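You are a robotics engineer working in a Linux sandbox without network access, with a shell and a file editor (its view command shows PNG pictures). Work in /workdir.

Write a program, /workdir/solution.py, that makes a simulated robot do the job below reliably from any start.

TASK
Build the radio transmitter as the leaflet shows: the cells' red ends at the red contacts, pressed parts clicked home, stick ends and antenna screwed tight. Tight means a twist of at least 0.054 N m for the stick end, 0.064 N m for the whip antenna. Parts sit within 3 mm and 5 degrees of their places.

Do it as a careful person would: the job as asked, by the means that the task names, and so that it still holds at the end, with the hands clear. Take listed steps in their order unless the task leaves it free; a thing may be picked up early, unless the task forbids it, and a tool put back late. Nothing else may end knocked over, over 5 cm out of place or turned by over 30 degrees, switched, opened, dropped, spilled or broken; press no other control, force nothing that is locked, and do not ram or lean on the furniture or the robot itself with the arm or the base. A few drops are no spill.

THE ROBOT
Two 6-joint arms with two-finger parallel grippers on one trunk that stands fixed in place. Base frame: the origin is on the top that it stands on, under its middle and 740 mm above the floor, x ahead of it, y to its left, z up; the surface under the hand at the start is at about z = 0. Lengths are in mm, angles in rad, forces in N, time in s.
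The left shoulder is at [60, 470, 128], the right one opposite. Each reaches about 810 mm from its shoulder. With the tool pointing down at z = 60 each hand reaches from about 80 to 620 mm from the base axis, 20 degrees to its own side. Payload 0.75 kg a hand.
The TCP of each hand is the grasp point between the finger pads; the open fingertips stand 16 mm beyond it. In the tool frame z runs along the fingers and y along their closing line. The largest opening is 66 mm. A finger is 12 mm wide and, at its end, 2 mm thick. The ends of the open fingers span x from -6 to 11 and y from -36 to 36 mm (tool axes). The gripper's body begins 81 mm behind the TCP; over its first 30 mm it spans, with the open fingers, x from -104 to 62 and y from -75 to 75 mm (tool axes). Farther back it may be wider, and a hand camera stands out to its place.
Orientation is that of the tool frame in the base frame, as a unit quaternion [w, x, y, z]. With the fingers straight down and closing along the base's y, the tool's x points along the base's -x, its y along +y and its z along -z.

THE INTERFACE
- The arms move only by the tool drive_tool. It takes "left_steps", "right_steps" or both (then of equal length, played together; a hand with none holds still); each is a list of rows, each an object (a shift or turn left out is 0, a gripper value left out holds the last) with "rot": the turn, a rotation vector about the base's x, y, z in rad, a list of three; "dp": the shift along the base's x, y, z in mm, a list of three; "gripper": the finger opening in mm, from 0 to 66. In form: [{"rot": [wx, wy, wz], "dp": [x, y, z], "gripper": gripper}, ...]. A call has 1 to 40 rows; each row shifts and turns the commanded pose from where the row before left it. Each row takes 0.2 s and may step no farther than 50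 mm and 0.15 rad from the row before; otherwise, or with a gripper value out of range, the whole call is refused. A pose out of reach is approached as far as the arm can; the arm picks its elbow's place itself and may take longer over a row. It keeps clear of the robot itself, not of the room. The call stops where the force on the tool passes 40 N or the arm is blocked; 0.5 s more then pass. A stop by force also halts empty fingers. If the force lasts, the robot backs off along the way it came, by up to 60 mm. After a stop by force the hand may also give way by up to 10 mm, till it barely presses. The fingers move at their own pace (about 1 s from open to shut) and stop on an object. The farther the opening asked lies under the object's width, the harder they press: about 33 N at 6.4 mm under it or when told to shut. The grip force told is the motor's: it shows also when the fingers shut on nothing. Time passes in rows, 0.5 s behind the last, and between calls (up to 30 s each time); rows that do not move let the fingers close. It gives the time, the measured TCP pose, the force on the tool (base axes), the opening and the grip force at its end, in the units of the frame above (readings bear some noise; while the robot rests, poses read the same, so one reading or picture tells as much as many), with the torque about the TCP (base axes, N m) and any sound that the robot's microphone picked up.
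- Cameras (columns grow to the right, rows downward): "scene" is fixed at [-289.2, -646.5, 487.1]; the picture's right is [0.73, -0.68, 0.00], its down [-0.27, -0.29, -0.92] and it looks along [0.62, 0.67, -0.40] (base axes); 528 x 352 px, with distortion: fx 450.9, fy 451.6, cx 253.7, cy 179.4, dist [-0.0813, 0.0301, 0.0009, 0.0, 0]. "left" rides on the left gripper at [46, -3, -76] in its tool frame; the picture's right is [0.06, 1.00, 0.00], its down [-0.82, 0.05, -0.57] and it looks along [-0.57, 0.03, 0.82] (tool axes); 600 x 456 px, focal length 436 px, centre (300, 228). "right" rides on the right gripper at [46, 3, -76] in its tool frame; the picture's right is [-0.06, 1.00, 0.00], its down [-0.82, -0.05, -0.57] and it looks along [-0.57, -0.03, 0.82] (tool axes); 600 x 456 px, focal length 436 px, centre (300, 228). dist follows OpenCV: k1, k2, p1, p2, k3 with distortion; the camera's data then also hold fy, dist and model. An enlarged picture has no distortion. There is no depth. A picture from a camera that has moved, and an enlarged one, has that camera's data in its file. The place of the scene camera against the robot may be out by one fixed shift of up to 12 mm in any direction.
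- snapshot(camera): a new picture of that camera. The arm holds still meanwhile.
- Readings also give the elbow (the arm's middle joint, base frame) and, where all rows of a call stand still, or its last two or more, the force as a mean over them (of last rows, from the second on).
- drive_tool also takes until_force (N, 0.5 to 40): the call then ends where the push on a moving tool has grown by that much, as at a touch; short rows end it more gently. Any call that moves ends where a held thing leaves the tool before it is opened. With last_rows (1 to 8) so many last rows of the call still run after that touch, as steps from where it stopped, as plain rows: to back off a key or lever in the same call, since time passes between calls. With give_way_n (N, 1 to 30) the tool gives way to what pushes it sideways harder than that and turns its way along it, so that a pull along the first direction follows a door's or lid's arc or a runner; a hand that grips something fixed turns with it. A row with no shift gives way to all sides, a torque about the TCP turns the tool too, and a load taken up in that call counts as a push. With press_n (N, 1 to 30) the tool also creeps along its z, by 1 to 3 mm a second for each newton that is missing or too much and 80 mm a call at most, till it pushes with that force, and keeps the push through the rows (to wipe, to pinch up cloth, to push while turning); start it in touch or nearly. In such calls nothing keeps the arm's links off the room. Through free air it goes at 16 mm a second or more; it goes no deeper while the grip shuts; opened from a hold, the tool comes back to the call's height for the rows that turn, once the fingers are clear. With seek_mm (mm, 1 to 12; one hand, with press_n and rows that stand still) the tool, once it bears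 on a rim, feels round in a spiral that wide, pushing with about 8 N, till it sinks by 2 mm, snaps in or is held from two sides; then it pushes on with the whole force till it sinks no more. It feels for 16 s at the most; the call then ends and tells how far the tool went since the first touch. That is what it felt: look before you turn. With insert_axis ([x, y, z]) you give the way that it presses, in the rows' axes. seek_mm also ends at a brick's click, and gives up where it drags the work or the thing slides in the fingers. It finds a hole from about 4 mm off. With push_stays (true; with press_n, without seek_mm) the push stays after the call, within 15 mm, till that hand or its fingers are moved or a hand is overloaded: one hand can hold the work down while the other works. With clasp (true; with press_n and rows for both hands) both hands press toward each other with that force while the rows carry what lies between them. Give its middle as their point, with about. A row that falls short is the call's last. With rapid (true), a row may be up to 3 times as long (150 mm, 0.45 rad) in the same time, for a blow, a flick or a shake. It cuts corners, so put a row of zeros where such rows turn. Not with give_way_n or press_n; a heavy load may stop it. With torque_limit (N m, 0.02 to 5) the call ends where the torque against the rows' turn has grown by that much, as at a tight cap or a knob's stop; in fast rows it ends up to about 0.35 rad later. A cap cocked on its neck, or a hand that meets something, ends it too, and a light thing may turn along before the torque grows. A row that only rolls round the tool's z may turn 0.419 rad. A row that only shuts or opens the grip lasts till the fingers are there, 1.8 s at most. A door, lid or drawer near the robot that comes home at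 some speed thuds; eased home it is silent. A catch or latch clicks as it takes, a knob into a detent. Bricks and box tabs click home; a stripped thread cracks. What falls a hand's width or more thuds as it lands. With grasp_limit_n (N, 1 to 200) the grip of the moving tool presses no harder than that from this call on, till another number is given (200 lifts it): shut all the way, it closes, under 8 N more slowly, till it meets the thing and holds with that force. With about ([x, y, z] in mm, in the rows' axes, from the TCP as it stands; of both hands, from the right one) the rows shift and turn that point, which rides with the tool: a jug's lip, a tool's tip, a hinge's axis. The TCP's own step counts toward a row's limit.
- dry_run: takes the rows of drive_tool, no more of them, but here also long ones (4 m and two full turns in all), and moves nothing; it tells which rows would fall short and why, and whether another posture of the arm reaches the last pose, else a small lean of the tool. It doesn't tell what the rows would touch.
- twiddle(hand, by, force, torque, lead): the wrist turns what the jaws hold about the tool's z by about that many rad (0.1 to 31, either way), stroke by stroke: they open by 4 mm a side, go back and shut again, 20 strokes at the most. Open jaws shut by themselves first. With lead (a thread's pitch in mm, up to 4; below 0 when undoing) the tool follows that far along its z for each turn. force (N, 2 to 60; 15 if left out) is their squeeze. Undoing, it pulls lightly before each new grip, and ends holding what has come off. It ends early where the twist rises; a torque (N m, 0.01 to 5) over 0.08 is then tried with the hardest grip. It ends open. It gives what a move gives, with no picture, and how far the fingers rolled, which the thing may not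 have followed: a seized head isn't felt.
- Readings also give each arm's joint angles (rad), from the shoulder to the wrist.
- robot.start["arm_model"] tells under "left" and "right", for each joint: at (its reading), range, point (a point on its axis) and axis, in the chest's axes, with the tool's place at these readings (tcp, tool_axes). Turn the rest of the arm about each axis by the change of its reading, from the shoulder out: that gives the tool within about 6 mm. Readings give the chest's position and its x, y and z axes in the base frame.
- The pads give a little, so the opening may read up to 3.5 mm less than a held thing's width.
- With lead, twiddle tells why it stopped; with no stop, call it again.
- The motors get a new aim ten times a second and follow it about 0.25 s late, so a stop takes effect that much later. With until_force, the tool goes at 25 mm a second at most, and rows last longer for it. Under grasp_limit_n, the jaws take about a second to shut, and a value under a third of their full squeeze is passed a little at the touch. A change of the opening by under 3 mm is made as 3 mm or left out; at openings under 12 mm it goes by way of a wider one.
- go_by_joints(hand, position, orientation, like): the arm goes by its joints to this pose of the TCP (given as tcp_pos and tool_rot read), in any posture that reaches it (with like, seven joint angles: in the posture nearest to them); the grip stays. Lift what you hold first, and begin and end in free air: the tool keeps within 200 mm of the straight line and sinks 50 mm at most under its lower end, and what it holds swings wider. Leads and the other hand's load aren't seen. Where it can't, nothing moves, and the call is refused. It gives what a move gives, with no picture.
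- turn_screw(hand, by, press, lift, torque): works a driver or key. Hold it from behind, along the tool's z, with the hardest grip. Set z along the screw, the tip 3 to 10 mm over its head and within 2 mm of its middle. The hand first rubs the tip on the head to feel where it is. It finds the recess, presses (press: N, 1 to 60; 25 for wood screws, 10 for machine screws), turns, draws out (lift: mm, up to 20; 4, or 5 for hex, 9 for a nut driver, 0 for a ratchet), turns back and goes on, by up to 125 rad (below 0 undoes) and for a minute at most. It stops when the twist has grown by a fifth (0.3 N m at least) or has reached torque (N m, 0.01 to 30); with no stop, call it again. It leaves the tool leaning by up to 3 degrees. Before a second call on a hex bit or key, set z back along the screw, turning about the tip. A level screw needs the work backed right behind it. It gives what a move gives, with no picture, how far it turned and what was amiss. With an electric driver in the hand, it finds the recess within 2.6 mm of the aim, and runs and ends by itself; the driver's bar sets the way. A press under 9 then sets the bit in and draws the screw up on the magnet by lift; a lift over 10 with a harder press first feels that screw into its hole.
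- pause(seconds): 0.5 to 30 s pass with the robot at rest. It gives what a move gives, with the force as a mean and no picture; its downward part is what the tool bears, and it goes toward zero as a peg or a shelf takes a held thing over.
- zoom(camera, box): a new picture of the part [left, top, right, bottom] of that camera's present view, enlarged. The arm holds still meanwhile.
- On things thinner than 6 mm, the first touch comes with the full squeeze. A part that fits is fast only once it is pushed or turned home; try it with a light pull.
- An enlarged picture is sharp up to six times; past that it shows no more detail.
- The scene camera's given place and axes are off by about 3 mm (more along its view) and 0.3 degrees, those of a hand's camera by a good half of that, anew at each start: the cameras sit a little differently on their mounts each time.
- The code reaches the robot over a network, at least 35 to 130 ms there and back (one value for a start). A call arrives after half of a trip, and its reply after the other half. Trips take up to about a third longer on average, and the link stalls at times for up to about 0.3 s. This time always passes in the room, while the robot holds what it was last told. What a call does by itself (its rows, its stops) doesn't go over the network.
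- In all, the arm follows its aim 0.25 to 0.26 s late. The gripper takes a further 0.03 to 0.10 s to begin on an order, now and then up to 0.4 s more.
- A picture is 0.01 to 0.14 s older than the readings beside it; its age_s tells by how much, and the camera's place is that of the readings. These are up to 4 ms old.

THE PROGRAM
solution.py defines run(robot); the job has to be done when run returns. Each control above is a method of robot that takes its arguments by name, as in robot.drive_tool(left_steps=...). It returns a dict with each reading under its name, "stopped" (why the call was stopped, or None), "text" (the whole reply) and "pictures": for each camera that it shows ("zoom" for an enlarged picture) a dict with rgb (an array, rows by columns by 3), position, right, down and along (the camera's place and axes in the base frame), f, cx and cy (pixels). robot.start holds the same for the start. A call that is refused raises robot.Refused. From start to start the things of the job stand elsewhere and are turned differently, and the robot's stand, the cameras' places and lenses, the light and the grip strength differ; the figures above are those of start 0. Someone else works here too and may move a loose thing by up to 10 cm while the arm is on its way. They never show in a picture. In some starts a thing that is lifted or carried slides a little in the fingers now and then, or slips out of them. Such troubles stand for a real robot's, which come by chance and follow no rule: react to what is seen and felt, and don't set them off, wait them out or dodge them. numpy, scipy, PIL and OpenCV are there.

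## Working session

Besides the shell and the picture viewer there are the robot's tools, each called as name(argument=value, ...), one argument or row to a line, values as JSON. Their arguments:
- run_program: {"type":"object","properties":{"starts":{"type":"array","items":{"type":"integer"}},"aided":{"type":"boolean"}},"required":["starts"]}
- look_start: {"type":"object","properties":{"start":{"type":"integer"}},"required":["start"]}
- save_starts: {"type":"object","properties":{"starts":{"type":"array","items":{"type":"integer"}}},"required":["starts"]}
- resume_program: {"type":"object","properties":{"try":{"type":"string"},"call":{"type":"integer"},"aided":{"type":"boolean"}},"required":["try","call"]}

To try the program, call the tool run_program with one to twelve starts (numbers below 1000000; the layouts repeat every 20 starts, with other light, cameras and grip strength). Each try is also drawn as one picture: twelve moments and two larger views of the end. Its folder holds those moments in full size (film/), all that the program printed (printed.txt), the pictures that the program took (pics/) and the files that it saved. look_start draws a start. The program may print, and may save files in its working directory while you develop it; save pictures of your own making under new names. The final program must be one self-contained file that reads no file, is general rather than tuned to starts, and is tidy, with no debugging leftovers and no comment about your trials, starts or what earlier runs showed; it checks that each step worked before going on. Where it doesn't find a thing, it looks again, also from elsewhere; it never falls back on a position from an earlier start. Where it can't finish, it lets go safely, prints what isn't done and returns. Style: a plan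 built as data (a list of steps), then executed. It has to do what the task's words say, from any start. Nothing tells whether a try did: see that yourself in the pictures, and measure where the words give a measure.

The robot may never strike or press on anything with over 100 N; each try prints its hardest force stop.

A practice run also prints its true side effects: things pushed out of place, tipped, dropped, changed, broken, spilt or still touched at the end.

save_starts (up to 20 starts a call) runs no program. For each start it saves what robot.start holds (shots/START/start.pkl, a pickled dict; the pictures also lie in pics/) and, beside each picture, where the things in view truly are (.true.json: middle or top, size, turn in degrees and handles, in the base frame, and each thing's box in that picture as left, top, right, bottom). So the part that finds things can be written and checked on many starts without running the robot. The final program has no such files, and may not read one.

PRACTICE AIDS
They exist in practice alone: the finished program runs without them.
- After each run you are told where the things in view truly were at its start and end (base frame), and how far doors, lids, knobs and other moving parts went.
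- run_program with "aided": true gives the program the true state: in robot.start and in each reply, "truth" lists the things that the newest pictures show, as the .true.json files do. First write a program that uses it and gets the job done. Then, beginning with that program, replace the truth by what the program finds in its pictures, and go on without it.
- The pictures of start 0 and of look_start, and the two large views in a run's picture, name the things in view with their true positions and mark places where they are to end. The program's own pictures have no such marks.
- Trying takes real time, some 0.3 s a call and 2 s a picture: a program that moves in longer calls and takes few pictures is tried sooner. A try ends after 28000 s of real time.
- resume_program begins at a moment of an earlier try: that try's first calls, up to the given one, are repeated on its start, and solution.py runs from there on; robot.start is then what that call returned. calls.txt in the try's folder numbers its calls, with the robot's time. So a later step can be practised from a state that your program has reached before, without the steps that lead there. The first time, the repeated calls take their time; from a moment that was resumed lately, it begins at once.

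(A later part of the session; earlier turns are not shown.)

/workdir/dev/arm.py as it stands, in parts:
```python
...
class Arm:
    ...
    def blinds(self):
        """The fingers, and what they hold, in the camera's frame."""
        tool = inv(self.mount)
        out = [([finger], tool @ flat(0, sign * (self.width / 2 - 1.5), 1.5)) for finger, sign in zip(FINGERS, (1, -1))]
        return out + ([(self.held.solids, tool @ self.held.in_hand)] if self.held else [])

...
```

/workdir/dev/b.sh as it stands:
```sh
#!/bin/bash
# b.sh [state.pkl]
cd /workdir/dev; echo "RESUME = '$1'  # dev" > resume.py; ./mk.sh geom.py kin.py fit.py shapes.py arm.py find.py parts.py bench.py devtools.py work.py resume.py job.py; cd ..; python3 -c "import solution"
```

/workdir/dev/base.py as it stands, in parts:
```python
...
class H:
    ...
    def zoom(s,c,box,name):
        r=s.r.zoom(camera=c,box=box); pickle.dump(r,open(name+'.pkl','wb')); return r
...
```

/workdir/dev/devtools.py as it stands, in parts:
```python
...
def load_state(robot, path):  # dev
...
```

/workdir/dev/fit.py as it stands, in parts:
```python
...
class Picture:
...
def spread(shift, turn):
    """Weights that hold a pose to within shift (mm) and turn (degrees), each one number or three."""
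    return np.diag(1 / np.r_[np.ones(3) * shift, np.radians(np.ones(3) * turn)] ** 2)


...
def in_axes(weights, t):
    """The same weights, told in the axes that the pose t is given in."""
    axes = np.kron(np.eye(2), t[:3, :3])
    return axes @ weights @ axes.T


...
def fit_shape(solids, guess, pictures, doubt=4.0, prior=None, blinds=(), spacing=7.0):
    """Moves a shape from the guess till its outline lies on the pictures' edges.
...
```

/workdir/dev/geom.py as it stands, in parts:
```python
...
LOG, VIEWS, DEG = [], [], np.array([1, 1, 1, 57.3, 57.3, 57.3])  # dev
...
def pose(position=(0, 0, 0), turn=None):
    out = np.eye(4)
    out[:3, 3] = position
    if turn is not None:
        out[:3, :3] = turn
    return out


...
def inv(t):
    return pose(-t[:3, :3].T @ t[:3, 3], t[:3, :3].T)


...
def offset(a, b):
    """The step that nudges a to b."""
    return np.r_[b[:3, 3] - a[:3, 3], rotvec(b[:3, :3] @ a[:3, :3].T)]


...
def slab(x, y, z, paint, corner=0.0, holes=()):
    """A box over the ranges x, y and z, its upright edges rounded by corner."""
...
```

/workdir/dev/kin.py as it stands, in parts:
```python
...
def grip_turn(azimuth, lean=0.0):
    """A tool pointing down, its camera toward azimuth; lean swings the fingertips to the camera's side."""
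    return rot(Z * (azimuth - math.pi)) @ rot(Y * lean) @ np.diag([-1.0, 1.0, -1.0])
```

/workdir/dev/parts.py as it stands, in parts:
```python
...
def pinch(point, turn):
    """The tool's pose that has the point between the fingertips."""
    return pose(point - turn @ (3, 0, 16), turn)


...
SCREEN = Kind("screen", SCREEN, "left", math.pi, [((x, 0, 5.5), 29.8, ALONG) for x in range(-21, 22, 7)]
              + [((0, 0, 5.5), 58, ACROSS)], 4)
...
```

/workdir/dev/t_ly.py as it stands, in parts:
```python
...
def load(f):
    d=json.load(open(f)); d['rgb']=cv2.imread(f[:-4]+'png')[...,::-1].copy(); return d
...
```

View /workdir/pics/a.png

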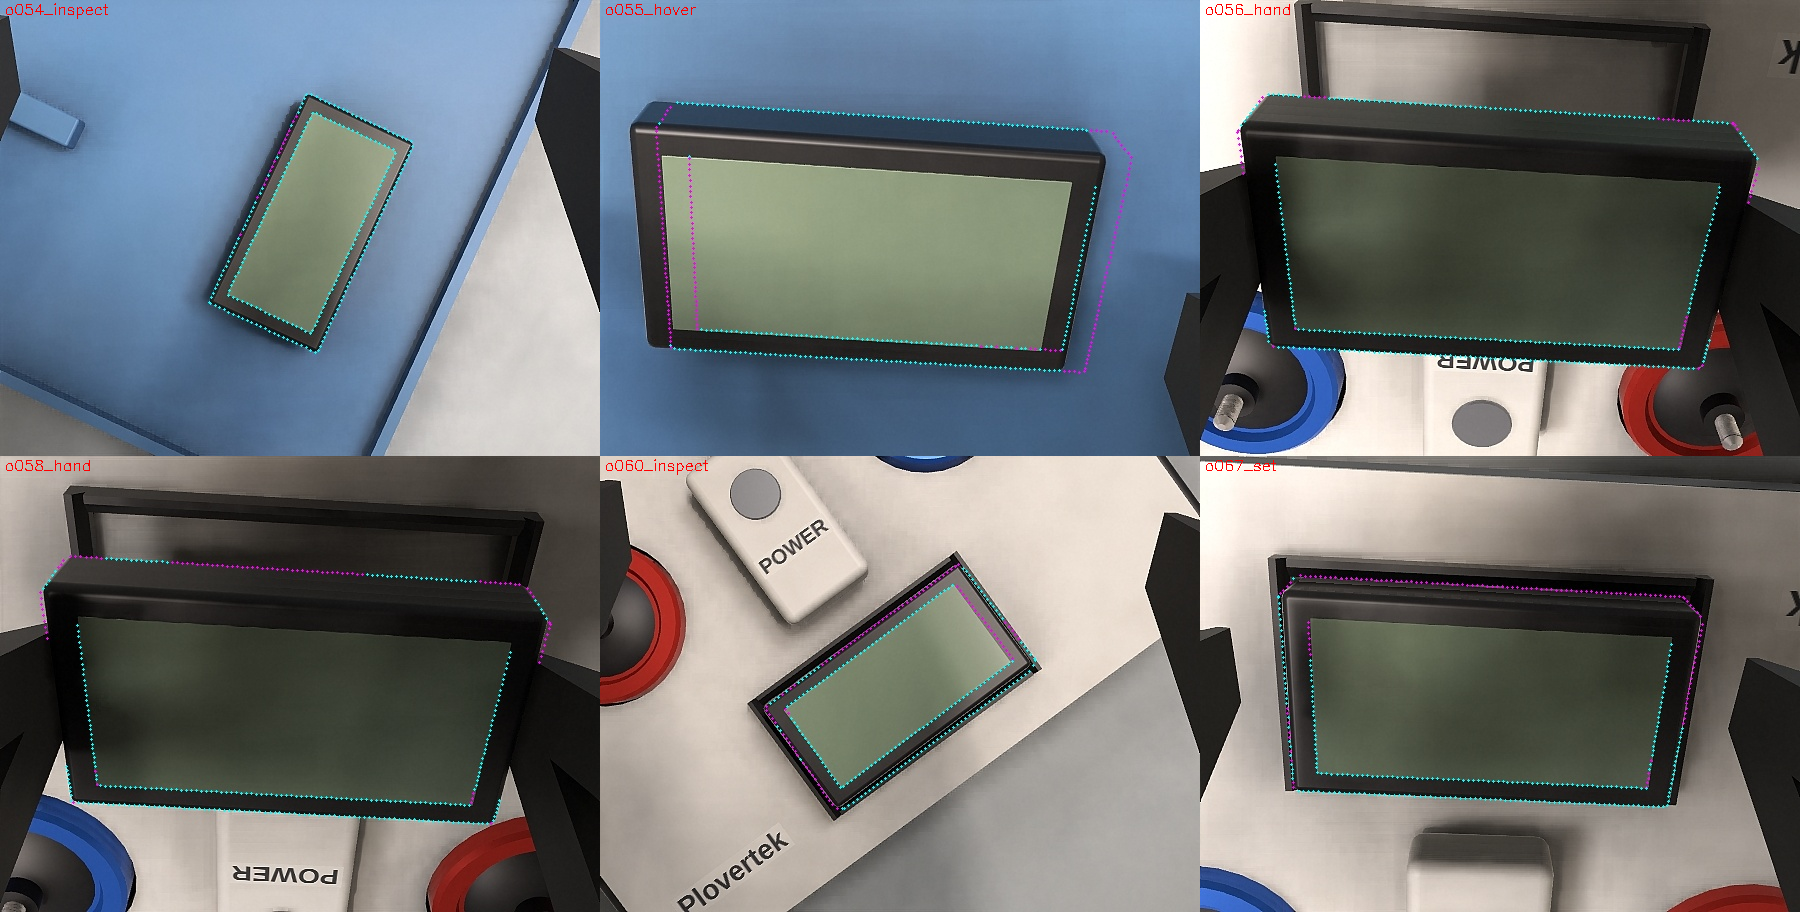

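```bash
cd /workdir; cat dev/shapes.py; dev/S.sh 040 044 | grep "^screen" | cut -c1-260
```

```text
from geom import *

# ---------------------------------------------------------------- the kit's shapes, each about the middle of its foot


def case_floor():
    """What lies inside the open case."""
    solids = [slab((-82, 82), (-60, 60), (3, 6.5), "green"), slab((-10, 10), (25, 33), (6.5, 7), "blind")]
    solids += fence((0, 16), (14.5, 18.5), 2.6, (6.5, 11.5), (1.5, 2.5), "black")
    for side, paint in ((-1, "red"), (1, "blue")):
        solids += fence((50 * side, 20), (23.4, 23.4), 2.7, (6.5, 14.55), (1.5, 2.5), paint)
        for end, contact in ((1, "red"), (-1, "black")):
            solids.append(bar([(33.15, 6.5), (37.6, 6.5), (37.6, 25.5), (36.6, 25.5), (33.15, 23.8)], (-8, 8), contact,
                              flat(42 * side, -38, 0, (1 - end) * math.pi / 2)))
            x = 42 * side + 22 * end
            solids.append(slab((x - 3, x + 3), (-47.25, -28.75), (6.5, 10.25), "grey"))
            solids += [bar([(9.25, 6.5), (12.5, 6.5), (12.5, 21.8), (11.5, 21.8), (9.25, 18.8)], (-3, 3), "grey",
                           flat(x, -38, 0, k * math.pi / 2)) for k in (-1, 1)]
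    return solids


def case_shell():
    """The case's walls and the three posts that stand out of it."""
    solids = [bar([(near - 3, 3), (near, 3), (near, 30), (near - 3, 30)], (8 - half, half - 8), "black",
                  flat(0, 0, 0, k * math.pi / 2)) for k, (near, half) in enumerate([(88, 66), (66, 88)] * 2)]
    for side in (-1, 1):
        solids.append(slab(sorted((88 * side, 94 * side)), (-50, 42), (0, 28), "blind"))
        solids += [slab(sorted((80 * side, 88 * side)), sorted((58 * end, 66 * end)), (0, 30), "blind")
                   for end in (-1, 1)]
        solids += [lathe([(5.5, 6.5), (5.5, 30), (4, 35)], "blind", (74 * side, 54), 12),
                   lathe([(2.76, 30), (2.76, 41.8), (1.76, 42.8)], "steel", (74 * side, 54), 24)]
    return solids + [lathe([(6, 6.5), (6, 30)], "blind", (0, 54), 12), lathe([(4.77, 30), (4.77, 35.1)], "yellow", (0, 54), 24),
                     lathe([(3.08, 35.1), (3.08, 41.9), (2.08, 42.9)], "yellow", (0, 54), 24)]


def gimbal_shape(paint):
    ring = lathe([(20.2, 20.8), (20.2, 29.6), (19, 30.8)], paint, sides=48,
                 holes=[lathe([(15.95, 20.8), (15.95, 30.8)], paint, sides=48)])
    return [slab((-22.9, 22.9), (-22.9, 22.9), (0, 20.8), "black", 0.6), ring,
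            lathe([(13.5, 20.8), (13.5, 28.6), (9.5, 30.8), (4.5, 32.6)], "black"),
            lathe([(4.5, 28), (4.5, 35.6)], "black", sides=16),
            lathe([(2.05, 35.6), (2.05, 43.1), (0.85, 44.3)], "steel", sides=16),
            *(lathe([(1.9, 20), (1.9, 21.5)], "white", (x, y), 16) for x in (-19.2, 19.2) for y in (-19.2, 19.2))]


def plate_shape():
    holes = [lathe([(r, 0), (r, 3.1)], "white", at, 48 if r > 10 else 24)
             for r, at in ((20.9, (-50, 20)), (20.9, (50, 20)), (5.15, (-74, 54)), (5.15, (74, 54)), (5.55, (0, 54)))]
    return [slab((-88, 88), (-66, 66), (0, 3.1), "white", 7.1, holes), slab((-12, 12), (-9, 33), (3.1, 16.2), "white", 3),
            lathe([(6, 15), (6, 16.25)], "black", (0, 20)), *fence((0, -36), (29.5, 15.5), 2.6, (3.1, 6.85), (1.5, 2.5), "black")]


MODULE = [slab((-13.07, 13.07), (-17.05, 17.05), (3.3, 14.5), "orange", 0.5), slab((-14.05, 14.05), (-18, 18), (0, 3.3), "blue"),
          *(slab((x - 0.95, x + 0.95), (-15.05, 15.05), (14.5, 17.75), "orange") for x in range(-10, 11, 5))]
SCREEN = [slab((-29, 29), (-14.9, 14.9), (0, 11.5), "black", 0.3), slab((-25.15, 25.15), (-11.55, 11.55), (11, 11.9), "white")]
CELL = [solid.moved(pose(9 * Z, rot(Y * math.pi / 2))) for solid in (
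    lathe([(8.1, -32.4), (8.87, -31.6), (8.87, 22.3)], "green", sides=40),
    lathe([(9, 22.3), (9, 31.4), (8.2, 32.2)], "red", sides=40),
    lathe([(4.1, 32.2), (4.1, 32.5)], "white", sides=24), lathe([(7.2, -32.5), (7.2, -31.4)], "white"))]
KNOB = [lathe([(8.5, 0), (8.5, 13.9)], "yellow", sides=48), lathe([(8.1, 13.9), (7.2, 15)], "yellow bevel", sides=48),
        lathe([(7.2, 14.9), (7.2, 15.02)], "yellow top", sides=48)]
STICK = [lathe([(6, 0), (6, 19)], "steel", sides=40), lathe([(5.65, 19), (5, 20)], "steel bevel", sides=40),
         lathe([(5, 19.9), (5, 20.02)], "steel top", sides=40)]
ANTENNA = [lathe([(7.3, 0), (7.65, 0.6), (7.65, 13.25), (7.3, 13.85)], "yellow", sides=40),
           lathe([(5.87, 13.85), (4.65, 65.5), (3, 69)], "black")]
FINGER = Solid([(8.1, 0.3, 16), (-2.1, 0.3, 16), (8.1, 1.9, 16), (-2.1, 1.9, 16), (24, 0.3, -60), (-15, 0.3, -60),
                (29, 25, -60), (-15, 25, -60)], "black")
FINGERS = [FINGER, Solid(FINGER.points * (1, -1, 1), "black")]
screen r640 c25 s384.4 MB 339: I(0.98 @268,424,7) C(0.32/0.31) H(4.11 7.|0.95) h0.91 h0.88 P-0.18* set0.98(0.7,1°) 
screen r676 c25 s398.7 MB 337: I(1.0 @227,303,5) C(0.3/0.36) H(7. 7.|0.98) h0.94 h0.89 P-0.23* s0.73[-0.86, 3.27] set0.99(1.2,1°) 
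screen r732 c29 s428.0 MB 341: I(1.0 @274,361,6) C(0.31/0.36) H(7. 7.|1.0) h0.95 h0.87 P-0.27* s0.85[-0.5, 2.64] set0.96(0.9,1°) 
screen r1070 c40 s675.9 MB 342: I(0.97 @227,324,4) C(0.42/0.36) H(4. 4.|0.98) h0.87[-0.14, 0.21, -1.42, -0.51, 3.19, -0.03] h0.87 P-0.06* set0.75(0.7,3°) 
screen r780 c28 s452.4 MB 340: I(1.0 @197,288,3) C(0.39/0.36) H(4. 4.|0.99) h0.89 h0.87 P-0.71* set0.7(0.8,3°) 
screen r897 c36 s524.3 MB 340: I(0.99 @269,287,4) C(0.38/0.36) H(4. 4.|0.98) h0.85[0.19, -0.28, -0.6, -0.04, 3.38, -0.06] h0.84 P0.35* set0.72(0.4,5°) 
screen r1167 c55 s759.4 MB 339: I(1.0 @181,318,5) C(0.39/0.34) H(7. 7.|0.94) h0.89 h0.85 P-0.47* set0.86(0.8,1°) 
screen r628 c25 s377.2 MB 338: I(1.0 @187,291,5) C(0.34/0.35) H(5.22 7.|0.99) h0.94 h0.95 P-0.45* set0.91(1.1,2°) 
screen r650 c26 s384.1 MB 338: I(1.0 @187,317,6) C(0.38/0.34) H(7. 7.|0.94) h0.97 h0.86 P-0.22* set0.81(1.1,1°) 
screen r583 c31 s484.3 MB 339: I(0.98 @189,297,4) C(0.42/0.36) H(4. 4.|0.97) h0.85[0.25, 0.59, -0.77, 0.03, 3.39, 0.02] h0.85 P-0.66* set0.72(0.5,5°) 
screen r489 c24 s369.9 MB 339: I(0.98 @176,196,4) C(0.39/0.34) H(4. 4.|0.99) h0.88 h0.87 P-0.69* set0.64(0.7,4°) 
screen r539 c26 s423.4 MB 340: I(1.0 @219,356,8) C(0.37/0.35) H(4. 4.|0.98) h0.79[0.33, 0.28, -0.8, 0.27, 3.11, 0.2] h0.75 P-0.61* set0.62(0.5,4°) 
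screen r528 c26 s418.4 MB 338: I(0.99 @233,324,5) C(0.36/0.36) H(4. 4.|0.99) h0.86[0.54, 0.29, -1.84, 0.09, 3.17, -0.28] h0.85 P-0.45* set0.75(0.6,3°) 
screen r591 c30 s478.2 MB 337: I(0.99 @203,316,6) C(0.37/0.35) H(4. 4.|0.87) h0.86[-0.19, 0.28, -1.43, 0.16, 3.73, -0.17] h0.71 P-0.18* set0.73(0.7,3°) 
screen r617 c35 s517.6 MB 342: {case ease 7.52 [245.69 -4.19 -0.16] 89.32} I(0.97 @180,309,6) C(0.4/0.32) H(4. 4.|0.99) h0.88 h0.87 P-0.85* set0.8(0.9,3°) 
screen r521 c27 s425.9 MB 338: I(0.93 @221,316,5) C(0.4/0.36) H(4. 4.|0.65) h0.87 h0.77 P0.47 !!screen the screen doesn't click home!! I(0.59 @245,17,36) C(0.38/0.33) H(4. 4.|0.59) h0.76[-2.72, 0.45, 2.23, 0.2, -6.98, 0.1] h0.71 P-1.0* set0.71(0.4,3°) 
screen r495 c24 s386.3 MB 338: I(1.0 @197,288,4) C(0.39/0.36) H(4. 4.|0.98) h0.86[0.24, 0.53, -0.89, -0.12, 3.29, 0.05] h0.86 P-0.51* set0.62(0.3,5°) 
screen r529 c28 s430.5 MB 340: I(0.99 @270,287,5) C(0.38/0.36) H(4. 4.|0.98) h0.86[0.46, -0.0, -1.22, -0.03, 3.29, -0.09] h0.86 P-0.01* set0.65(0.7,4°) 
screen r551 c30 s441.3 MB 339: I(0.99 @182,318,5) C(0.36/0.34) H(7. 7.|0.9) h0.81 h0.81 P0.04* set0.88(0.9,1°) 
```

```bash
cd /workdir; cat dev/fit.py; cat dev/t_ly.py; awk '/===== screen/,/===== first trim/' runs/044_start61/log.txt | grep -A1 "^hover\|^in hand\|^set\|^inspect" | cut -c1-160
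```

```text
from geom import *

# ---------------------------------------------------------------- matching shapes to pictures

HUES = {"red": (1, -.6, -.4), "blue": (-.7, -.3, 1), "green": (-.6, 1, -.4), "yellow": (.55, .45, -1),
        "orange": (1, -.1, -.9)}


def blur(image, sigma):
    return cv2.GaussianBlur(np.float32(image), (0, 0), sigma)


def tone(paint, rgb):
    """How much colours look like a paint; only differences of it mean anything."""
    light = rgb.mean(-1) + 12
    if paint in HUES:
        return np.clip(rgb @ np.array(HUES[paint], np.float32) / light, -0.2, 1.0)
    return {"black": -0.6, "white": 0.6}.get(paint, 0.0) * np.log(light)


class Picture:
    def __init__(self, data):
        self.raw = data["rgb"].astype(np.float32)
        self.rgb = blur(self.raw, 0.8)
        self.f, self.middle = data["f"], np.array([data["cx"], data["cy"]])
        self.size = np.array(self.rgb.shape[1::-1])

    def project(self, points):
        """Pixels of points given in the camera's frame."""
        return self.f * points[..., :2] / np.maximum(points[..., 2:], 1.0) + self.middle

    def rays(self, pixels):
        pixels = np.asarray(pixels, float)
        rays = np.concatenate([(pixels - self.middle) / self.f, np.ones(pixels.shape[:-1] + (1,))], -1)
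        return rays / np.linalg.norm(rays, axis=-1, keepdims=True)

    def colours(self, pixels, layer=None):
        return cv2.remap(self.rgb if layer is None else layer, np.float32(pixels - 0.5), None, cv2.INTER_LINEAR,
                         borderMode=cv2.BORDER_REPLICATE)

    def creases(self):
        """1 where the picture has a sharp edge, else 0; soft shadows don't count."""
        light, scale = np.log(self.raw + 25), 0.55 + self.f / 1500
        ripple = blur(np.abs(blur(light, scale) - blur(light, 2 * scale)).max(-1), scale)
        return np.float32(ripple > 0.008 + 2.2 * np.median(ripple))


def first_hits(solids, at, rays):
    """Index and distance of the piece that each camera ray meets first (-1: none)."""
    eye = inv(at)[:3, 3]
    depths = np.array([s.span(eye, rays @ at[:3, :3])[0] for s in solids])
    return np.where(np.isfinite(depths.min(0)), depths.argmin(0), -1), depths.min(0)


def outline(solids, at, picture, blinds=(), spacing=7.0):
    """Visible outline points of a shape posed at `at` in the camera's frame.

    Gives the points, their outward directions in the picture, and the paints inside and outside.
    blinds lists (solids, pose) of other things that may stand in the way.
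    """
    eye = inv(at)[:3, 3]
    points, normals, owners = [], [], []
    for k, (a, b, beside, side) in ((k, e) for k, s in enumerate(solids) if s.paint != "blind" for e in s.edges(eye)):
        pa, pb = picture.project(apply(at, a)), picture.project(apply(at, b))
        length = np.minimum(np.linalg.norm(pb - pa, axis=1), 4000) + 1e-6
        ends = np.cumsum(length)
        along = np.arange(spacing / 2, length.sum(), spacing)
        e = np.searchsorted(ends, along)
        share = ((along - ends[e]) / length[e] + 1)[:, None]
        normal = (pb - pa)[e][:, ::-1] * (1, -1)
        normal /= np.linalg.norm(normal, axis=1, keepdims=True) + 1e-9
        outward = side * np.einsum("ij,ij->i", normal, pa[e] - picture.project(apply(at, beside)))
        points.append(a[e] + (b - a)[e] * share)
        normals.append(normal * np.sign(outward)[:, None])
        owners.append(np.full(len(e), k))
    points, normals, owners = map(np.concatenate, (points, normals, owners))
    seen = apply(at, points)
    pixels = picture.project(seen)
    keep = (seen[:, 2] > 20) & np.all((pixels > 6) & (pixels < picture.size - 6), axis=1)
    points, normals, owners, pixels, seen = (v[keep] for v in (points, normals, owners, pixels, seen))
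    far = np.linalg.norm(seen, axis=1)
    rays = picture.rays(pixels[None] + np.array([-0.3, 0.3, -2.0, 2.0])[:, None, None] * normals).reshape(-1, 3)
    hits = first_hits(solids, at, rays)[0].reshape(4, -1)
    paints = np.array([s.paint for s in solids] + ["none"])[hits]
    sliver = (paints[1] != paints[3]) & (paints[0] != "orange")  # the module's edge stands out even beside a sliver
    keep = (hits[0] == owners) & (paints[0] == paints[2]) & ~sliver
    keep &= (paints[0] != paints[1]) & (paints[1] != "blind")
    for others, where in blinds:
        keep &= np.all(first_hits(others, where, rays[2 * len(far):])[1].reshape(2, -1) > far - 1, axis=0)
    return points[keep], normals[keep], paints[0][keep], paints[1][keep]


def match(picture, pixels, normals, inside, outside, reach):
    """The edge that suits each outline point best within reach: its distance in pixels and its strength."""
    step = max(1.0, reach / 24)
    count = int(reach / step) + 4
    along = np.arange(-count, count + 1) * step
    grid = pixels[:, None] + along[None, :, None] * normals[:, None]
    beside = normals[:, None, ::-1] * (1.2, -1.2)
    colours = (picture.colours(grid) + picture.colours(grid + beside) + picture.colours(grid - beside)) / 3
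    change = np.linalg.norm(colours[:, 2:] - colours[:, :-2], axis=2)
    before, here, after = change[:, :-2], change[:, 1:-1], change[:, 2:]
    strength = np.zeros_like(here)
    for paints in set(zip(inside, outside)):
        rows = (inside == paints[0]) & (outside == paints[1])
        near, far = (paint.split()[0] for paint in paints)
        tones = tone(near, colours[rows]) - tone(far, colours[rows])
        light = tone("white", colours[rows])
        either_way = 2 if near in (far, "steel") else 0.5 if far == "steel" else 0
        strength[rows] = tones[:, :-4] - tones[:, 4:] + either_way * np.abs(light[:, :-4] - light[:, 4:])
    strength = np.where((here >= before) & (here > after) & (here > 3), np.clip(strength, 0, 0.8), 0)
    best = (np.sqrt(strength) * np.exp(-(along[2:-2] / reach) ** 2)).argmax(1)
    pick = np.arange(len(best)), best
    bend = np.minimum(before[pick] + after[pick] - 2 * here[pick], -1e-6)
    fine = np.clip(0.5 * (before[pick] - after[pick]) / bend, -0.5, 0.5)
    return along[2:-2][best] + fine * step, strength[pick]


def spread(shift, turn):
    """Weights that hold a pose to within shift (mm) and turn (degrees), each one number or three."""
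    return np.diag(1 / np.r_[np.ones(3) * shift, np.radians(np.ones(3) * turn)] ** 2)


def loosen(weights, shift, turn):
    return np.linalg.inv(np.linalg.inv(weights) + np.linalg.inv(spread(shift, turn)))


def in_axes(weights, t):
    """The same weights, told in the axes that the pose t is given in."""
    axes = np.kron(np.eye(2), t[:3, :3])
    return axes @ weights @ axes.T


class Fit:
    """A shape's pose in the camera's frame, with how much of its outline the pictures bear out."""

    def __init__(self, at, share, count, weights):
        self.at, self.share, self.count, self.weights = at, share, count, weights


def fit_shape(solids, guess, pictures, doubt=4.0, prior=None, blinds=(), spacing=7.0):
    """Moves a shape from the guess till its outline lies on the pictures' edges.

    doubt: how far off the guess may be, in mm. prior: (pose, weights) in the camera's frame.
    """
    at = guess
    anchor, hold = prior or (guess, spread(15, 10))
    share, count, weights = 0.0, 0, hold
    for stage in range(12):
        distance = max(norm(apply(at, solids[0].centre)), 40)
        reaches = [max(2.5, doubt * 0.55 ** stage * p.f / distance) for p in pictures]
        rows = []
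        for picture, reach in zip(pictures, reaches):
            points, normals, inside, outside = outline(solids, at, picture, blinds, spacing * (1 if reach < 6 else 1.5))
            if len(points):
                pixels = picture.project(apply(at, points))
                shift, strength = match(picture, pixels, normals, inside, outside, reach)
                edge = (pixels + shift[:, None] * normals - picture.middle) / picture.f
                rows.append(np.c_[points, normals, edge, np.minimum(strength / 0.3, 1) * (strength > 0.04),
                                  np.tile([picture.f, reach], (len(points), 1))])
        if not rows or sum(map(len, rows)) < 8:
            return Fit(at, 0.0, 0, hold)
        rows = np.vstack(rows)
        points, normals, edge, trust, f, reach = rows[:, :3], rows[:, 3:5], rows[:, 5:7], *rows[:, 7:].T
        for scale in (1.0, 0.6, 0.4, 0.3):
            seen = apply(at, points)
            plane = seen[:, :2] / seen[:, 2:]
            miss = f * np.einsum("ij,ij->i", normals, edge - plane)
            slope = np.c_[normals, -np.einsum("ij,ij->i", normals, plane)] * (f / seen[:, 2])[:, None]
            jacobian = np.c_[slope, np.cross(seen - at[:3, 3], slope)]
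            weight = trust / (1 + (miss / (reach * scale)) ** 2) ** 2 / (0.8 * reach) ** 2
            weights = jacobian.T @ (jacobian * weight[:, None]) + hold
            at = nudge(at, np.linalg.solve(weights, jacobian.T @ (weight * miss) + hold @ offset(at, anchor)))
        good = (trust > 0.15) & (np.abs(miss) < 1.0 + f / 1500)
        share, count = float(good.mean()), int(good.sum())
        if max(reaches) <= 2.5:
            break
    return Fit(at, share, count, weights)
import sys,glob,json,pickle,time
sys.path.insert(0,'/workdir')
from solution import *
class FV(View):
    def __init__(s,data):
        s.picture=Picture(data); s._eye=camera_of(data); s.blinds=[]; s.data=data
    @property
    def eye(s): return s._eye
def load(f):
    d=json.load(open(f)); d['rgb']=cv2.imread(f[:-4]+'png')[...,::-1].copy(); return d
if __name__=='__main__':
  out=[]; k=LYING[STICK]; t=time.time()
  for D in sorted(glob.glob('../runs/0[34]*'))[int(sys.argv[1])::2]:
    for f in sorted(glob.glob(D+'/pics/*zoom.json')):
        d=json.load(open(f))
        if d['along'][2]>-0.93 or d['f']<900 or d['position'][2]<150: continue
        v=FV(load(f))
        C=knurled_spots([v],True,0.0,2)
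        if not C: continue
        p,s=max((stripes(v,raised(at,3)) for _,at in C),key=lambda r:r[1])
        if s<0.12: continue
        o=v.fit(k.solids,p,1.0,spread((1,1,3),(0.5,0.5,2)))
        out.append((f,s,o.share,o.count,p))
    print(D,len(out),time.time()-t,flush=True)
  pickle.dump(out,open('ly%s.pkl'%sys.argv[1],'wb'))
inspect screen 0.0 [190.66 297.02   3.  ] [0.98 0.02 0.98 0.92 0.07 0.92] 0.98 181 [189.09 296.62   4.14] [ 0.01  0.01 94.56]
      pic 56
--
hover [4. 4.] 0.97 288 [ 0.83 -0.97  0.33  0.05  0.27 -0.16] [189.92 295.65   4.48] [ 0.27  0.18 94.4 ]
      pic 57
--
in hand 0.85 318 [ 0.25  0.59 -0.77  0.03  3.39  0.02] [ 3.43  0.6  20.55] 56.8
      pic 58
--
in hand 0.85 311 [ 0.16 -0.01 -0.2   0.07  0.76  0.04] [ 3.59  0.59 20.35] 56.8
      pic 60
--
set 0.72 240 [ 0.15 -0.01 -0.45  4.62 -0.02 -0.45]
      pic 63
```

```bash
cd /workdir; cat dev/m_parts.py | head -70; sed -n 1,174p dev/geom.py | grep -n "def \|class " ; grep "STATE 9\|STATE 10" runs/044_start61/log.txt; ls runs/044_start61/pics | awk -F_ '$1>=380 && $1<=440' | grep png | tr '\n' ' '
```

```text
from dbg import *
from kin import *
import sys,glob
np.set_printoptions(precision=2,suppress=True,linewidth=200)
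class N: 
    def __init__(s,d): s.__dict__.update(d)
def gimbal(p,paint='red'):
    p=N(p)
    return [slab((-p.w,p.w),(-p.w,p.w),(0,p.zb),'black',p.c),
      lathe([(p.ro,p.zb),(p.ro,p.zr-p.ch),(p.ro-p.ch,p.zr)],paint,sides=48,holes=[lathe([(p.ri,p.zb),(p.ri,p.zr)],paint,sides=48)]),
      lathe([(p.rd,p.zb),(p.rd,p.zd),(p.rd*.7,p.zd+2.2),(4.5,p.zd+4)],'black'),lathe([(4.5,p.zd),(4.5,p.zc)],'black',sides=16),
      lathe([(p.rs,p.zc),(p.rs,p.zs-1.2),(p.rs-1.2,p.zs)],'steel',sides=16)]+[lathe([(p.rq,p.zb-1),(p.rq,p.zb+p.hq)],'white',(x*p.q,y*p.q),16) for x in(-1,1) for y in(-1,1)]
def module(p):
    p=N(p)
    return [slab((-p.x,p.x),(-p.y,p.y),(0,p.z0),'blue'),slab((-p.bx,p.bx),(-p.by,p.by),(p.z0,p.z1),'orange',.5)]+[slab((k*p.fp-p.fw,k*p.fp+p.fw),(-p.fy,p.fy),(p.z1,p.z2),'orange') for k in range(-2,3)]
def screen(p):
    p=N(p)
    return [slab((-p.x,p.x),(-p.y,p.y),(0,p.z),'black',p.c),slab((-p.lx+p.ox,p.lx+p.ox),(-p.ly+p.oy,p.ly+p.oy),(p.z-1,p.z+p.h),'green')]
def knob(p):
    p=N(p); return [lathe([(p.r0,0),(p.r,.6),(p.r,p.z1-.6),(p.r0,p.z1),(p.r1,p.z)],'yellow',sides=48)]
def stick(p):
    p=N(p); return [lathe([(p.r0,0),(p.r,.5),(p.r,p.z1-.5),(p.r0,p.z1),(p.r1,p.z)],'steel',sides=40)]
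def antenna(p):
    p=N(p); return [lathe([(p.r0,0),(p.r,.6),(p.r,p.z1-.6),(p.r0,p.z1)],'yellow',sides=40),lathe([(p.w0,p.z1),(p.w1,p.z-p.ch),(p.w2,p.z)],'black')]
def cell(p):
    p=N(p); return [lathe([(p.r-.8,-p.l),(p.r,.8-p.l),(p.r,p.m)],'green',sides=40),lathe([(p.rr,p.m),(p.rr,p.e-.8),(p.rr-.8,p.e)],'red',sides=40),lathe([(p.rb,p.e),(p.rb,p.eb)],'white',sides=24),lathe([(p.rn,-p.en),(p.rn,1-p.l)],'white')]
def plate(p):
    p=N(p); hole=lambda r,at,n: lathe([(r,0),(r,p.t)],'white',at,n)
    H=[hole(p.rg,(s*p.xg,p.yg),48) for s in(-1,1)]+[hole(p.rk,(s*p.xk,p.yk),24) for s in(-1,1)]+[hole(p.ra,(0,p.yk),24)]
    return [slab((-p.x,p.x),(-p.y,p.y),(0,p.t),'white',p.c,H),slab((-p.bx,p.bx),(p.b0,p.b1),(p.t,p.zb),'white',3),lathe([(p.rp,p.zb-1),(p.rp,p.zb+.05)],'black',(0,p.yp))]+fence((0,p.ys),(p.sx,p.sy),p.sw,(p.t,p.zs),(1.5,2.5),'black')
MODELS=dict(red=(gimbal,dict(w=23,zb=19,c=1.5,ro=20,ri=15.5,zr=29,ch=.8,rd=14,zd=25,zc=35,rs=2,zs=44,q=19,rq=2,hq=.3),['w']),
 module=(module,dict(x=14,y=18,z0=3,bx=13,by=17,z1=15,fp=5,fw=.9,fy=15,z2=18),['y']),
 screen=(screen,dict(x=29,y=15,z=12,c=1,lx=25.5,ly=11.5,ox=0,oy=0,h=.1),['x']),
 knob=(knob,dict(r=8.5,r0=8.2,r1=7.2,z1=14,z=15),['r']),
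 ant=(antenna,dict(r=7.5,r0=7.2,z1=13,w0=5.8,w1=4,w2=2.5,z=69,ch=2),['z']),
 cell=(cell,dict(r=9,rr=9.1,l=32.3,m=22,e=31.5,rb=4,eb=32.5,rn=7,en=32.5),['en','eb']),
 plate=(plate,dict(x=88,y=66,t=3,c=8,rg=21.5,xg=50,yg=20,rk=5,xk=74,yk=54,ra=5.5,bx=11,b0=-10,b1=34,zb=19,rp=6,yp=20,ys=-36,sx=29.5,sy=15.5,sw=2.5,zs=8),['x','xg','yg']))
from shapes import FINGERS
def eye_of(d):
    c=campose(d['pic']); r=d['read']; side=min(('left','right'),key=lambda h:norm(np.array(r[h+'_tcp_pos'])-c[:3,3]))
    s=1 if side=='right' else -1; q=np.array(r[side+'_joint angles'])[[0,1,3,4,5,6]]*[s,1,1,s,1,s]; m=inv(forward(side,q))@c
    b=np.radians([-1.0,.3,-.16,3.61,.75,-1.48] if s<0 else [.25,-1.0,1.8,1.8,-3.4,-1.15])
    return forward(side,q+b)@m,[([f],inv(m)@flat(0,sg*33)) for f,sg in zip(FINGERS,(1,-1))]
GUESS=dict(red=flat(395,-198,6,math.radians(-90)),module=flat(225,193,6,math.radians(120)),screen=flat(181,314,6,math.radians(-74)),knob=flat(238,-260,6),ant=flat(395,-344,6),
  cell=flat(169,-178,9,math.radians(76))@pose(turn=rot(Y*math.pi/2)),plate=flat(303,302,10,math.radians(-74)))
if __name__=='__main__':
    ims=[]; out={}
    for n in sys.argv[1:]:
        make,par,fix=MODELS[n]; V=[]
        for f in sorted(glob.glob(f'../runs/005_start0/{n}[0-9].pkl')):
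            d=load(f); eye,bl=eye_of(d); pic=Picture(mosaic(d) if len(d['zooms'])>=4 else d['zooms'][0]); g=inv(eye)@GUESS[n]
            best=max((fit_shape(make(par),nudge(g,np.array([dx,dy,0,0,0,0])),[pic],5,(g,spread(10,1.5)),bl) for dx in(-5,0,5) for dy in(-5,0,5)),key=lambda f:f.count)
            V.append([best.at,[pic],bl])
        par=tune(make,par,V,free=[k for k in par if k not in fix],iters=9,reach0=14,sig=1.5); out[n]=par
        ims+=[cv2.resize(overlay(make(par),v[0],v[1][0],v[2]),(600,456),interpolation=cv2.INTER_AREA) for v in V[1:3]][:2 if n=='plate' else 1]
    save(grid(ims,3),'a')
14:def note(*a):  # dev
22:def rot(vector):
26:def rotvec(matrix):
30:def pose(position=(0, 0, 0), turn=None):
38:def flat(x, y, z=0.0, yaw=0.0):
42:def raised(t, height):
46:def inv(t):
50:def apply(t, points):
54:def nudge(t, step):
59:def offset(a, b):
64:def norm(v):
68:def unit(v):
72:def wrap(angle, period=2 * math.pi):
76:def heading(v):
80:def swing(a, b):
89:class Solid:
92:    def __init__(self, points, paint, holes=()):
107:    def moved(self, t):
110:    def span(self, eye, rays):
125:    def edges(self, eye):
133:    def distance(self, points):
138:def slab(x, y, z, paint, corner=0.0, holes=()):
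147:def lathe(profile, paint, at=(0, 0), sides=32, holes=()):
154:def bar(profile, span, paint, place=None):
160:def fence(centre, inner, wall, z, lead, paint):
171:def cloud(solids):
STATE 9 call 405
STATE 10 call 448
380_zoom.png 381_right.png 398_right.png 399_zoom.png 404_left.png 406_zoom.png 409_zoom.png 419_zoom.png 420_left.png 424_zoom.png 425_left.png 
```

```bash
cd /workdir/dev; ./b.sh; cat > t_scr.py <<'E'
from t_ly import *
import re, solution as S
np.set_printoptions(precision=2,suppress=True,linewidth=200)
class R: start={}
def variants():
    yield 'old', SCREEN.solids
    for z,h in ((11.5,.4),(11.5,.1),(11.9,.1),(12,.3)):
      for c in (0.3,1.0):
        yield 'z%.1f+%.1f c%.1f'%(z,h,c), [slab((-29, 29), (-14.9, 14.9), (0, z), "black", c), slab((-25.15, 25.15), (-11.55, 11.55), (z, z+h), "white")]
res={}
for D in ['044_start%d'%n for n in (61,62,63,66,68,70,77,78,79)]:
    D='../runs/'+D; L=open(D+'/log.txt').read()
    a,b=[int(re.search(r'STATE %d call (\d+)'%n,L)[1]) for n in (9,10)]
    B,_=load_state(R(),D+'/state_9.pkl'); arm=B.left
    fs=[f for f in sorted(glob.glob(D+'/pics/*zoom.json')) if a<int(f.split('/')[-1].split('_')[0])<=b]
    seg=L[L.index('===== screen'):]
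    p=np.array(re.search(r'in hand .*?\] \[([^]]*)\]',seg)[1].split(),float)
    ih=pose(p,inv(pinch(np.array([0,0,5.5]),grip_turn(math.pi/2)))[:3,:3])
    for f in fs[2:4]:
        pic=Picture(load(f)); g=inv(arm.mount)@ih; arm.width=57; arm.held=None
        for n,sol in variants():
            r=max((fit_shape(sol,g,[pic],d,(g,in_axes(spread((2,1,2),(2,4,2)),inv(arm.mount))),arm.blinds(),5) for d in (1,2.5)),key=lambda r:r.share)
            res.setdefault(n,[]).append([r.share,*(offset(ih,arm.mount@r.at)*DEG)])
for n,v in res.items(): print(n,np.mean(v,0),np.std(v,0)[[0,5]])
E
python3 t_scr.py
```

```text
old [ 0.13 -0.44 -0.02 -0.38  0.01 -0.46  0.13] [0.09 1.87]
z11.5+0.4 c0.3 [ 0.12 -0.61 -0.1  -0.29  0.01 -0.26  0.07] [0.07 1.55]
z11.5+0.4 c1.0 [ 0.12 -0.53 -0.13 -0.34 -0.02 -0.04  0.15] [0.07 1.73]
z11.5+0.1 c0.3 [ 0.12 -0.56 -0.09 -0.34  0.01  0.09  0.04] [0.07 1.22]
z11.5+0.1 c1.0 [ 0.12 -0.55 -0.1  -0.36 -0.04  0.09  0.13] [0.07 1.38]
z11.9+0.1 c0.3 [ 0.12 -0.49 -0.1  -0.16  0.06  0.19  0.03] [0.07 1.38]
z11.9+0.1 c1.0 [ 0.12 -0.49 -0.12 -0.26  0.03  0.24  0.03] [0.07 1.31]
z12.0+0.3 c0.3 [ 0.12 -0.55 -0.07 -0.24  0.01 -0.1   0.09] [0.07 1.3 ]
z12.0+0.3 c1.0 [ 0.12 -0.42 -0.16 -0.28  0.    0.01  0.04] [0.07 1.42]
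```

```bash
cd /workdir/dev; ls ../runs/044_start61/pics | awk -F_ '$1>=400 && $1<=470' | grep png | tr '\n' ' '; grep -n "zoom\|snapshot" ../runs/044_start61/calls.txt | awk -F: '$1>400 && $1<450' | cut -c1-140; cat ../runs/044_start61/pics/419_zoom.json | head -c 600
```

```text
404_left.png 406_zoom.png 409_zoom.png 419_zoom.png 420_left.png 424_zoom.png 425_left.png 448_left.png 449_zoom.png 452_zoom.png 455_zoom.png 465_zoom.png 466_left.png 404:404 484.4 s snapshot
405:405 484.7 s zoom
408:408 490.3 s zoom
411:411 494.3 s zoom
420:420 504.6 s zoom
421:421 504.8 s snapshot
426:426 508.5 s zoom
427:427 508.7 s snapshot
447:447 528.7 s snapshot
448:448 528.8 s zoom
{"position": [270.5, -54.9, 167.3], "right": [-0.9971, -0.0618, 0.0442], "down": [-0.0231, 0.8016, 0.5974], "along": [-0.0722, 0.5946, -0.8007], "f": 436.0, "cx": 300.0, "cy": 228.0, "age_s": 0.024}
```

```bash
cd /workdir/dev; python3 - <<'E'
s=open('t_scr.py').read()
s=s.replace("""    fs=[f for f in sorted(glob.glob(D+'/pics/*zoom.json')) if a<int(f.split('/')[-1].split('_')[0])<=b]
""","""    calls=[int(l.split()[0]) for l in open(D+'/calls.txt') if l.split()[-1]=='zoom']
    allf=sorted(glob.glob(D+'/pics/*zoom.json'),key=lambda f:int(f.split('/')[-1].split('_')[0])); assert len(allf)==len(calls)
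    fs=[f for f,c in zip(allf,calls) if a<c<=b]
""")
open('t_scr.py','w').write(s)
E
python3 t_scr.py
```

```text
old [ 0.84  0.06 -0.   -0.07 -0.02  3.35 -0.01] [0.05 0.61]
z11.5+0.4 c0.3 [ 0.9  -0.28  0.03  0.12 -0.49 -0.15 -0.19] [0.07 0.21]
z11.5+0.4 c1.0 [ 0.84 -0.19  0.02 -0.09 -0.26 -0.12 -0.11] [0.07 0.29]
z11.5+0.1 c0.3 [ 0.68 -0.19  0.11 -0.15 -1.18 -0.21 -0.41] [0.05 0.32]
z11.5+0.1 c1.0 [ 0.71 -0.11  0.01 -0.5  -0.14 -0.4  -0.06] [0.04 0.4 ]
z11.9+0.1 c0.3 [ 0.7  -0.34  0.01  0.08 -0.05 -0.99 -0.03] [0.04 0.18]
z11.9+0.1 c1.0 [ 0.71 -0.27  0.   -0.02 -0.11 -0.85 -0.06] [0.03 0.28]
z12.0+0.3 c0.3 [ 0.74 -0.51  0.01  0.65 -0.18 -0.92 -0.09] [0.04 0.2 ]
z12.0+0.3 c1.0 [ 0.74 -0.37  0.    0.48 -0.26 -0.67 -0.12] [0.04 0.5 ]
```

```bash
cd /workdir/dev; sed -i 's/(-11.55, 11.55), (11, 11.9), "white")/(-11.55, 11.55), (11.5, 11.9), "white")/' shapes.py; python3 - <<'E'
import re,glob,numpy as np
np.set_printoptions(precision=2,suppress=True,linewidth=200)
H={};S={};A={}
for d in glob.glob('../runs/04[04]*'):
    step=None;prev=None
    for l in open(d+'/log.txt'):
        if l.startswith('====='): step=re.sub(r'first |second ','',l[6:l.index(' real')])
        w=l.split()
        if not w: continue
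        v=lambda k=0: np.array(re.findall(r'\[([^]]*)\]',l)[k].split(),float)
        if l.startswith('in hand') and prev=='gripped': H.setdefault(step,[]).append([float(w[2]),*v()])
        if w[0]=='set' and w[1]!='down': S.setdefault(step,[]).append([float(w[1]),*v()])
        if w[0]=='hover': A.setdefault(step,[]).append([float(l.split(']')[1].split()[0]),*v(1)])
        if w[0] in('gripped','in'): prev=w[0]
for n,D in (('hand',H),('set',S),('hover',A)):
    print(n)
    for k,v in D.items(): v=np.array(v); print('  %-26s'%k,len(v),np.median(v,0),'mad',1.48*np.median(abs(v-np.median(v,0)),0),'max',abs(v[:,1:]).max(0))
E
```

```text
hand
  cell                       40 [ 0.77 -0.11 -0.12 -0.58 -0.1  -0.58 -0.15] mad [0.07 0.5  0.39 0.69 0.33 1.02 0.38] max [1.8  0.77 1.76 0.73 7.48 1.88]
  radio module               20 [ 0.92  0.07  0.   -0.99  0.15  0.78 -0.06] mad [0.04 0.64 0.37 0.67 0.42 1.15 0.3 ] max [1.31 0.79 2.09 1.42 4.18 0.69]
  red gimbal                 21 [ 0.77  0.37 -0.1  -0.89 -0.05  0.03 -0.11] mad [0.07 0.73 0.37 0.4  0.21 0.21 0.04] max [1.6  1.21 2.69 1.04 3.51 0.37]
  blue gimbal                20 [ 0.66  0.23 -0.22 -0.95 -0.07 -0.3  -0.17] mad [0.04 0.75 0.48 0.46 0.27 0.4  0.17] max [1.81 0.99 5.72 0.92 2.89 0.8 ]
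  face plate                 20 [ 0.9   0.57  0.12 -0.62 -0.08  0.13  0.05] mad [0.09 1.07 0.36 0.43 0.19 0.3  0.1 ] max [1.95 0.63 9.   0.51 4.45 0.71]
  screen                     20 [ 0.87  0.21  0.24 -1.18 -0.01  2.71  0.08] mad [0.03 0.55 0.33 0.44 0.16 1.   0.17] max [2.72 0.7  2.23 0.51 6.98 0.65]
  trim knob                  37 [ 0.71  0.13 -0.14 -0.63  0.14 -0.28 -0.05] mad [0.09 0.56 0.31 0.46 0.34 0.59 0.15] max [1.   0.81 1.47 0.8  4.51 0.36]
  stick end                  31 [ 0.82 -0.13 -0.18 -0.02 -0.04  0.36 -0.01] mad [0.04 0.81 0.37 0.61 0.24 0.34 0.09] max [1.3  0.91 1.81 0.93 4.68 0.21]
  whip antenna               13 [ 0.9   0.56 -0.16 -1.04  0.1   0.38 -0.07] mad [0.07 0.56 0.24 0.8  0.18 1.07 0.1 ] max [1.31 0.77 2.13 0.59 1.38 0.24]
set
  cell                       40 [ 0.72 -0.39  0.19  0.49 -0.17 -0.24 -0.16] mad [0.13 0.47 0.25 0.65 0.2  0.7  0.52] max [2.49 0.66 2.56 0.9  1.74 1.21]
  radio module               19 [ 0.88 -0.17  0.05 -0.99  0.06  0.14 -0.13] mad [0.09 0.27 0.16 0.18 0.41 1.3  0.34] max [0.48 0.44 1.47 0.69 1.9  0.84]
  red gimbal                 19 [ 0.76  0.16  0.02 -0.61 -0.18 -0.5  -0.02] mad [0.04 0.56 0.56 0.21 0.37 0.28 0.27] max [1.86 1.02 2.05 1.18 1.71 0.44]
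  blue gimbal                19 [ 0.68  0.28  0.17 -0.78 -0.14 -0.14  0.01] mad [0.01 0.61 0.4  0.21 0.31 0.34 0.1 ] max [0.85 0.53 1.11 2.58 2.27 0.62]
  face plate                 19 [ 0.92  0.22 -0.15  0.51 -0.15 -0.05 -0.02] mad [0.06 0.37 0.36 0.21 0.06 0.13 0.13] max [0.61 0.71 0.99 0.33 0.51 0.34]
  screen                     19 [ 0.75  0.12 -0.01 -0.66  0.63 -0.31  0.17] mad [0.15 0.3  0.27 0.37 3.92 1.01 0.34] max [0.58 0.5  1.01 4.62 1.64 0.72]
  trim knob                  37 [ 0.74 -0.05  0.   -0.15  0.42  0.35 -0.01] mad [0.06 0.15 0.16 0.31 0.27 0.28 0.13] max [0.55 0.46 0.74 1.12 0.95 0.62]
  stick end                  62 [ 0.73 -0.04  0.04  0.41 -0.07  0.19 -0.01] mad [0.05 0.34 0.5  0.31 0.32 0.34 0.1 ] max [1.2  0.82 1.08 0.87 0.89 0.25]
  whip antenna               26 [ 0.88 -0.16 -0.57 -0.38  0.2  -0.08  0.02] mad [0.04 0.21 0.21 0.53 0.43 0.28 0.03] max [1.01 0.93 0.99 1.06 0.49 0.13]
hover
  set the case within reach  23 [ 0.74  0.02 -0.02 -0.36  0.03  0.09  0.  ] mad [0.1  0.52 0.61 0.4  0.09 0.22 0.07] max [1.46 2.48 1.45 0.29 0.35 0.28]
  cell                       55 [ 0.87  0.14 -0.02  0.5   0.   -0.01 -0.02] mad [0.15 0.33 0.49 0.46 0.18 0.06 0.1 ] max [1.59 1.65 1.76 2.46 2.3  0.38]
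  radio module               20 [ 0.98  0.06 -0.07  0.52  0.    0.03  0.03] mad [0.01 0.39 0.31 0.31 0.15 0.18 0.07] max [1.15 0.53 1.06 1.17 0.79 0.18]
  red gimbal                 21 [ 0.86  0.03  0.06  0.13  0.16 -0.09 -0.01] mad [0.04 0.38 0.4  0.46 0.37 0.27 0.04] max [1.   1.63 0.87 0.68 0.61 0.2 ]
  blue gimbal                21 [ 0.82  0.16  0.07  0.12  0.08 -0.11  0.  ] mad [0.01 0.34 0.25 0.31 0.12 0.21 0.04] max [0.59 1.22 0.8  0.42 0.38 0.11]
  face plate                 21 [ 0.95  0.05 -0.04 -0.59 -0.05  0.    0.01] mad [0.04 0.34 0.78 0.4  0.07 0.09 0.06] max [1.24 1.82 1.37 1.32 1.16 0.13]
  screen                     20 [ 0.98  0.15 -0.2   0.03  0.    0.15 -0.03] mad [0.01 0.6  0.64 0.49 0.15 0.17 0.08] max [2.78 1.56 1.94 0.18 1.41 0.36]
  trim knob                  40 [ 0.71  0.02 -0.09  0.29 -0.05 -0.03  0.06] mad [0.1  0.31 0.45 0.6  0.18 0.16 2.12] max [1.05 1.4  3.04 4.53 2.05 7.14]
  stick end                  99 [ 0.8   0.1   0.03  0.    0.    0.   -0.06] mad [0.15 0.55 0.56 0.   0.   0.   0.37] max [ 4.95  4.58  3.33 12.79 12.72  4.21]
  whip antenna               13 [ 0.79 -0.56 -0.11  2.05  0.   -0.07 -1.21] mad [0.19 0.78 0.75 0.68 0.07 0.13 2.03] max [1.22 1.51 2.78 0.21 0.39 4.79]
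```

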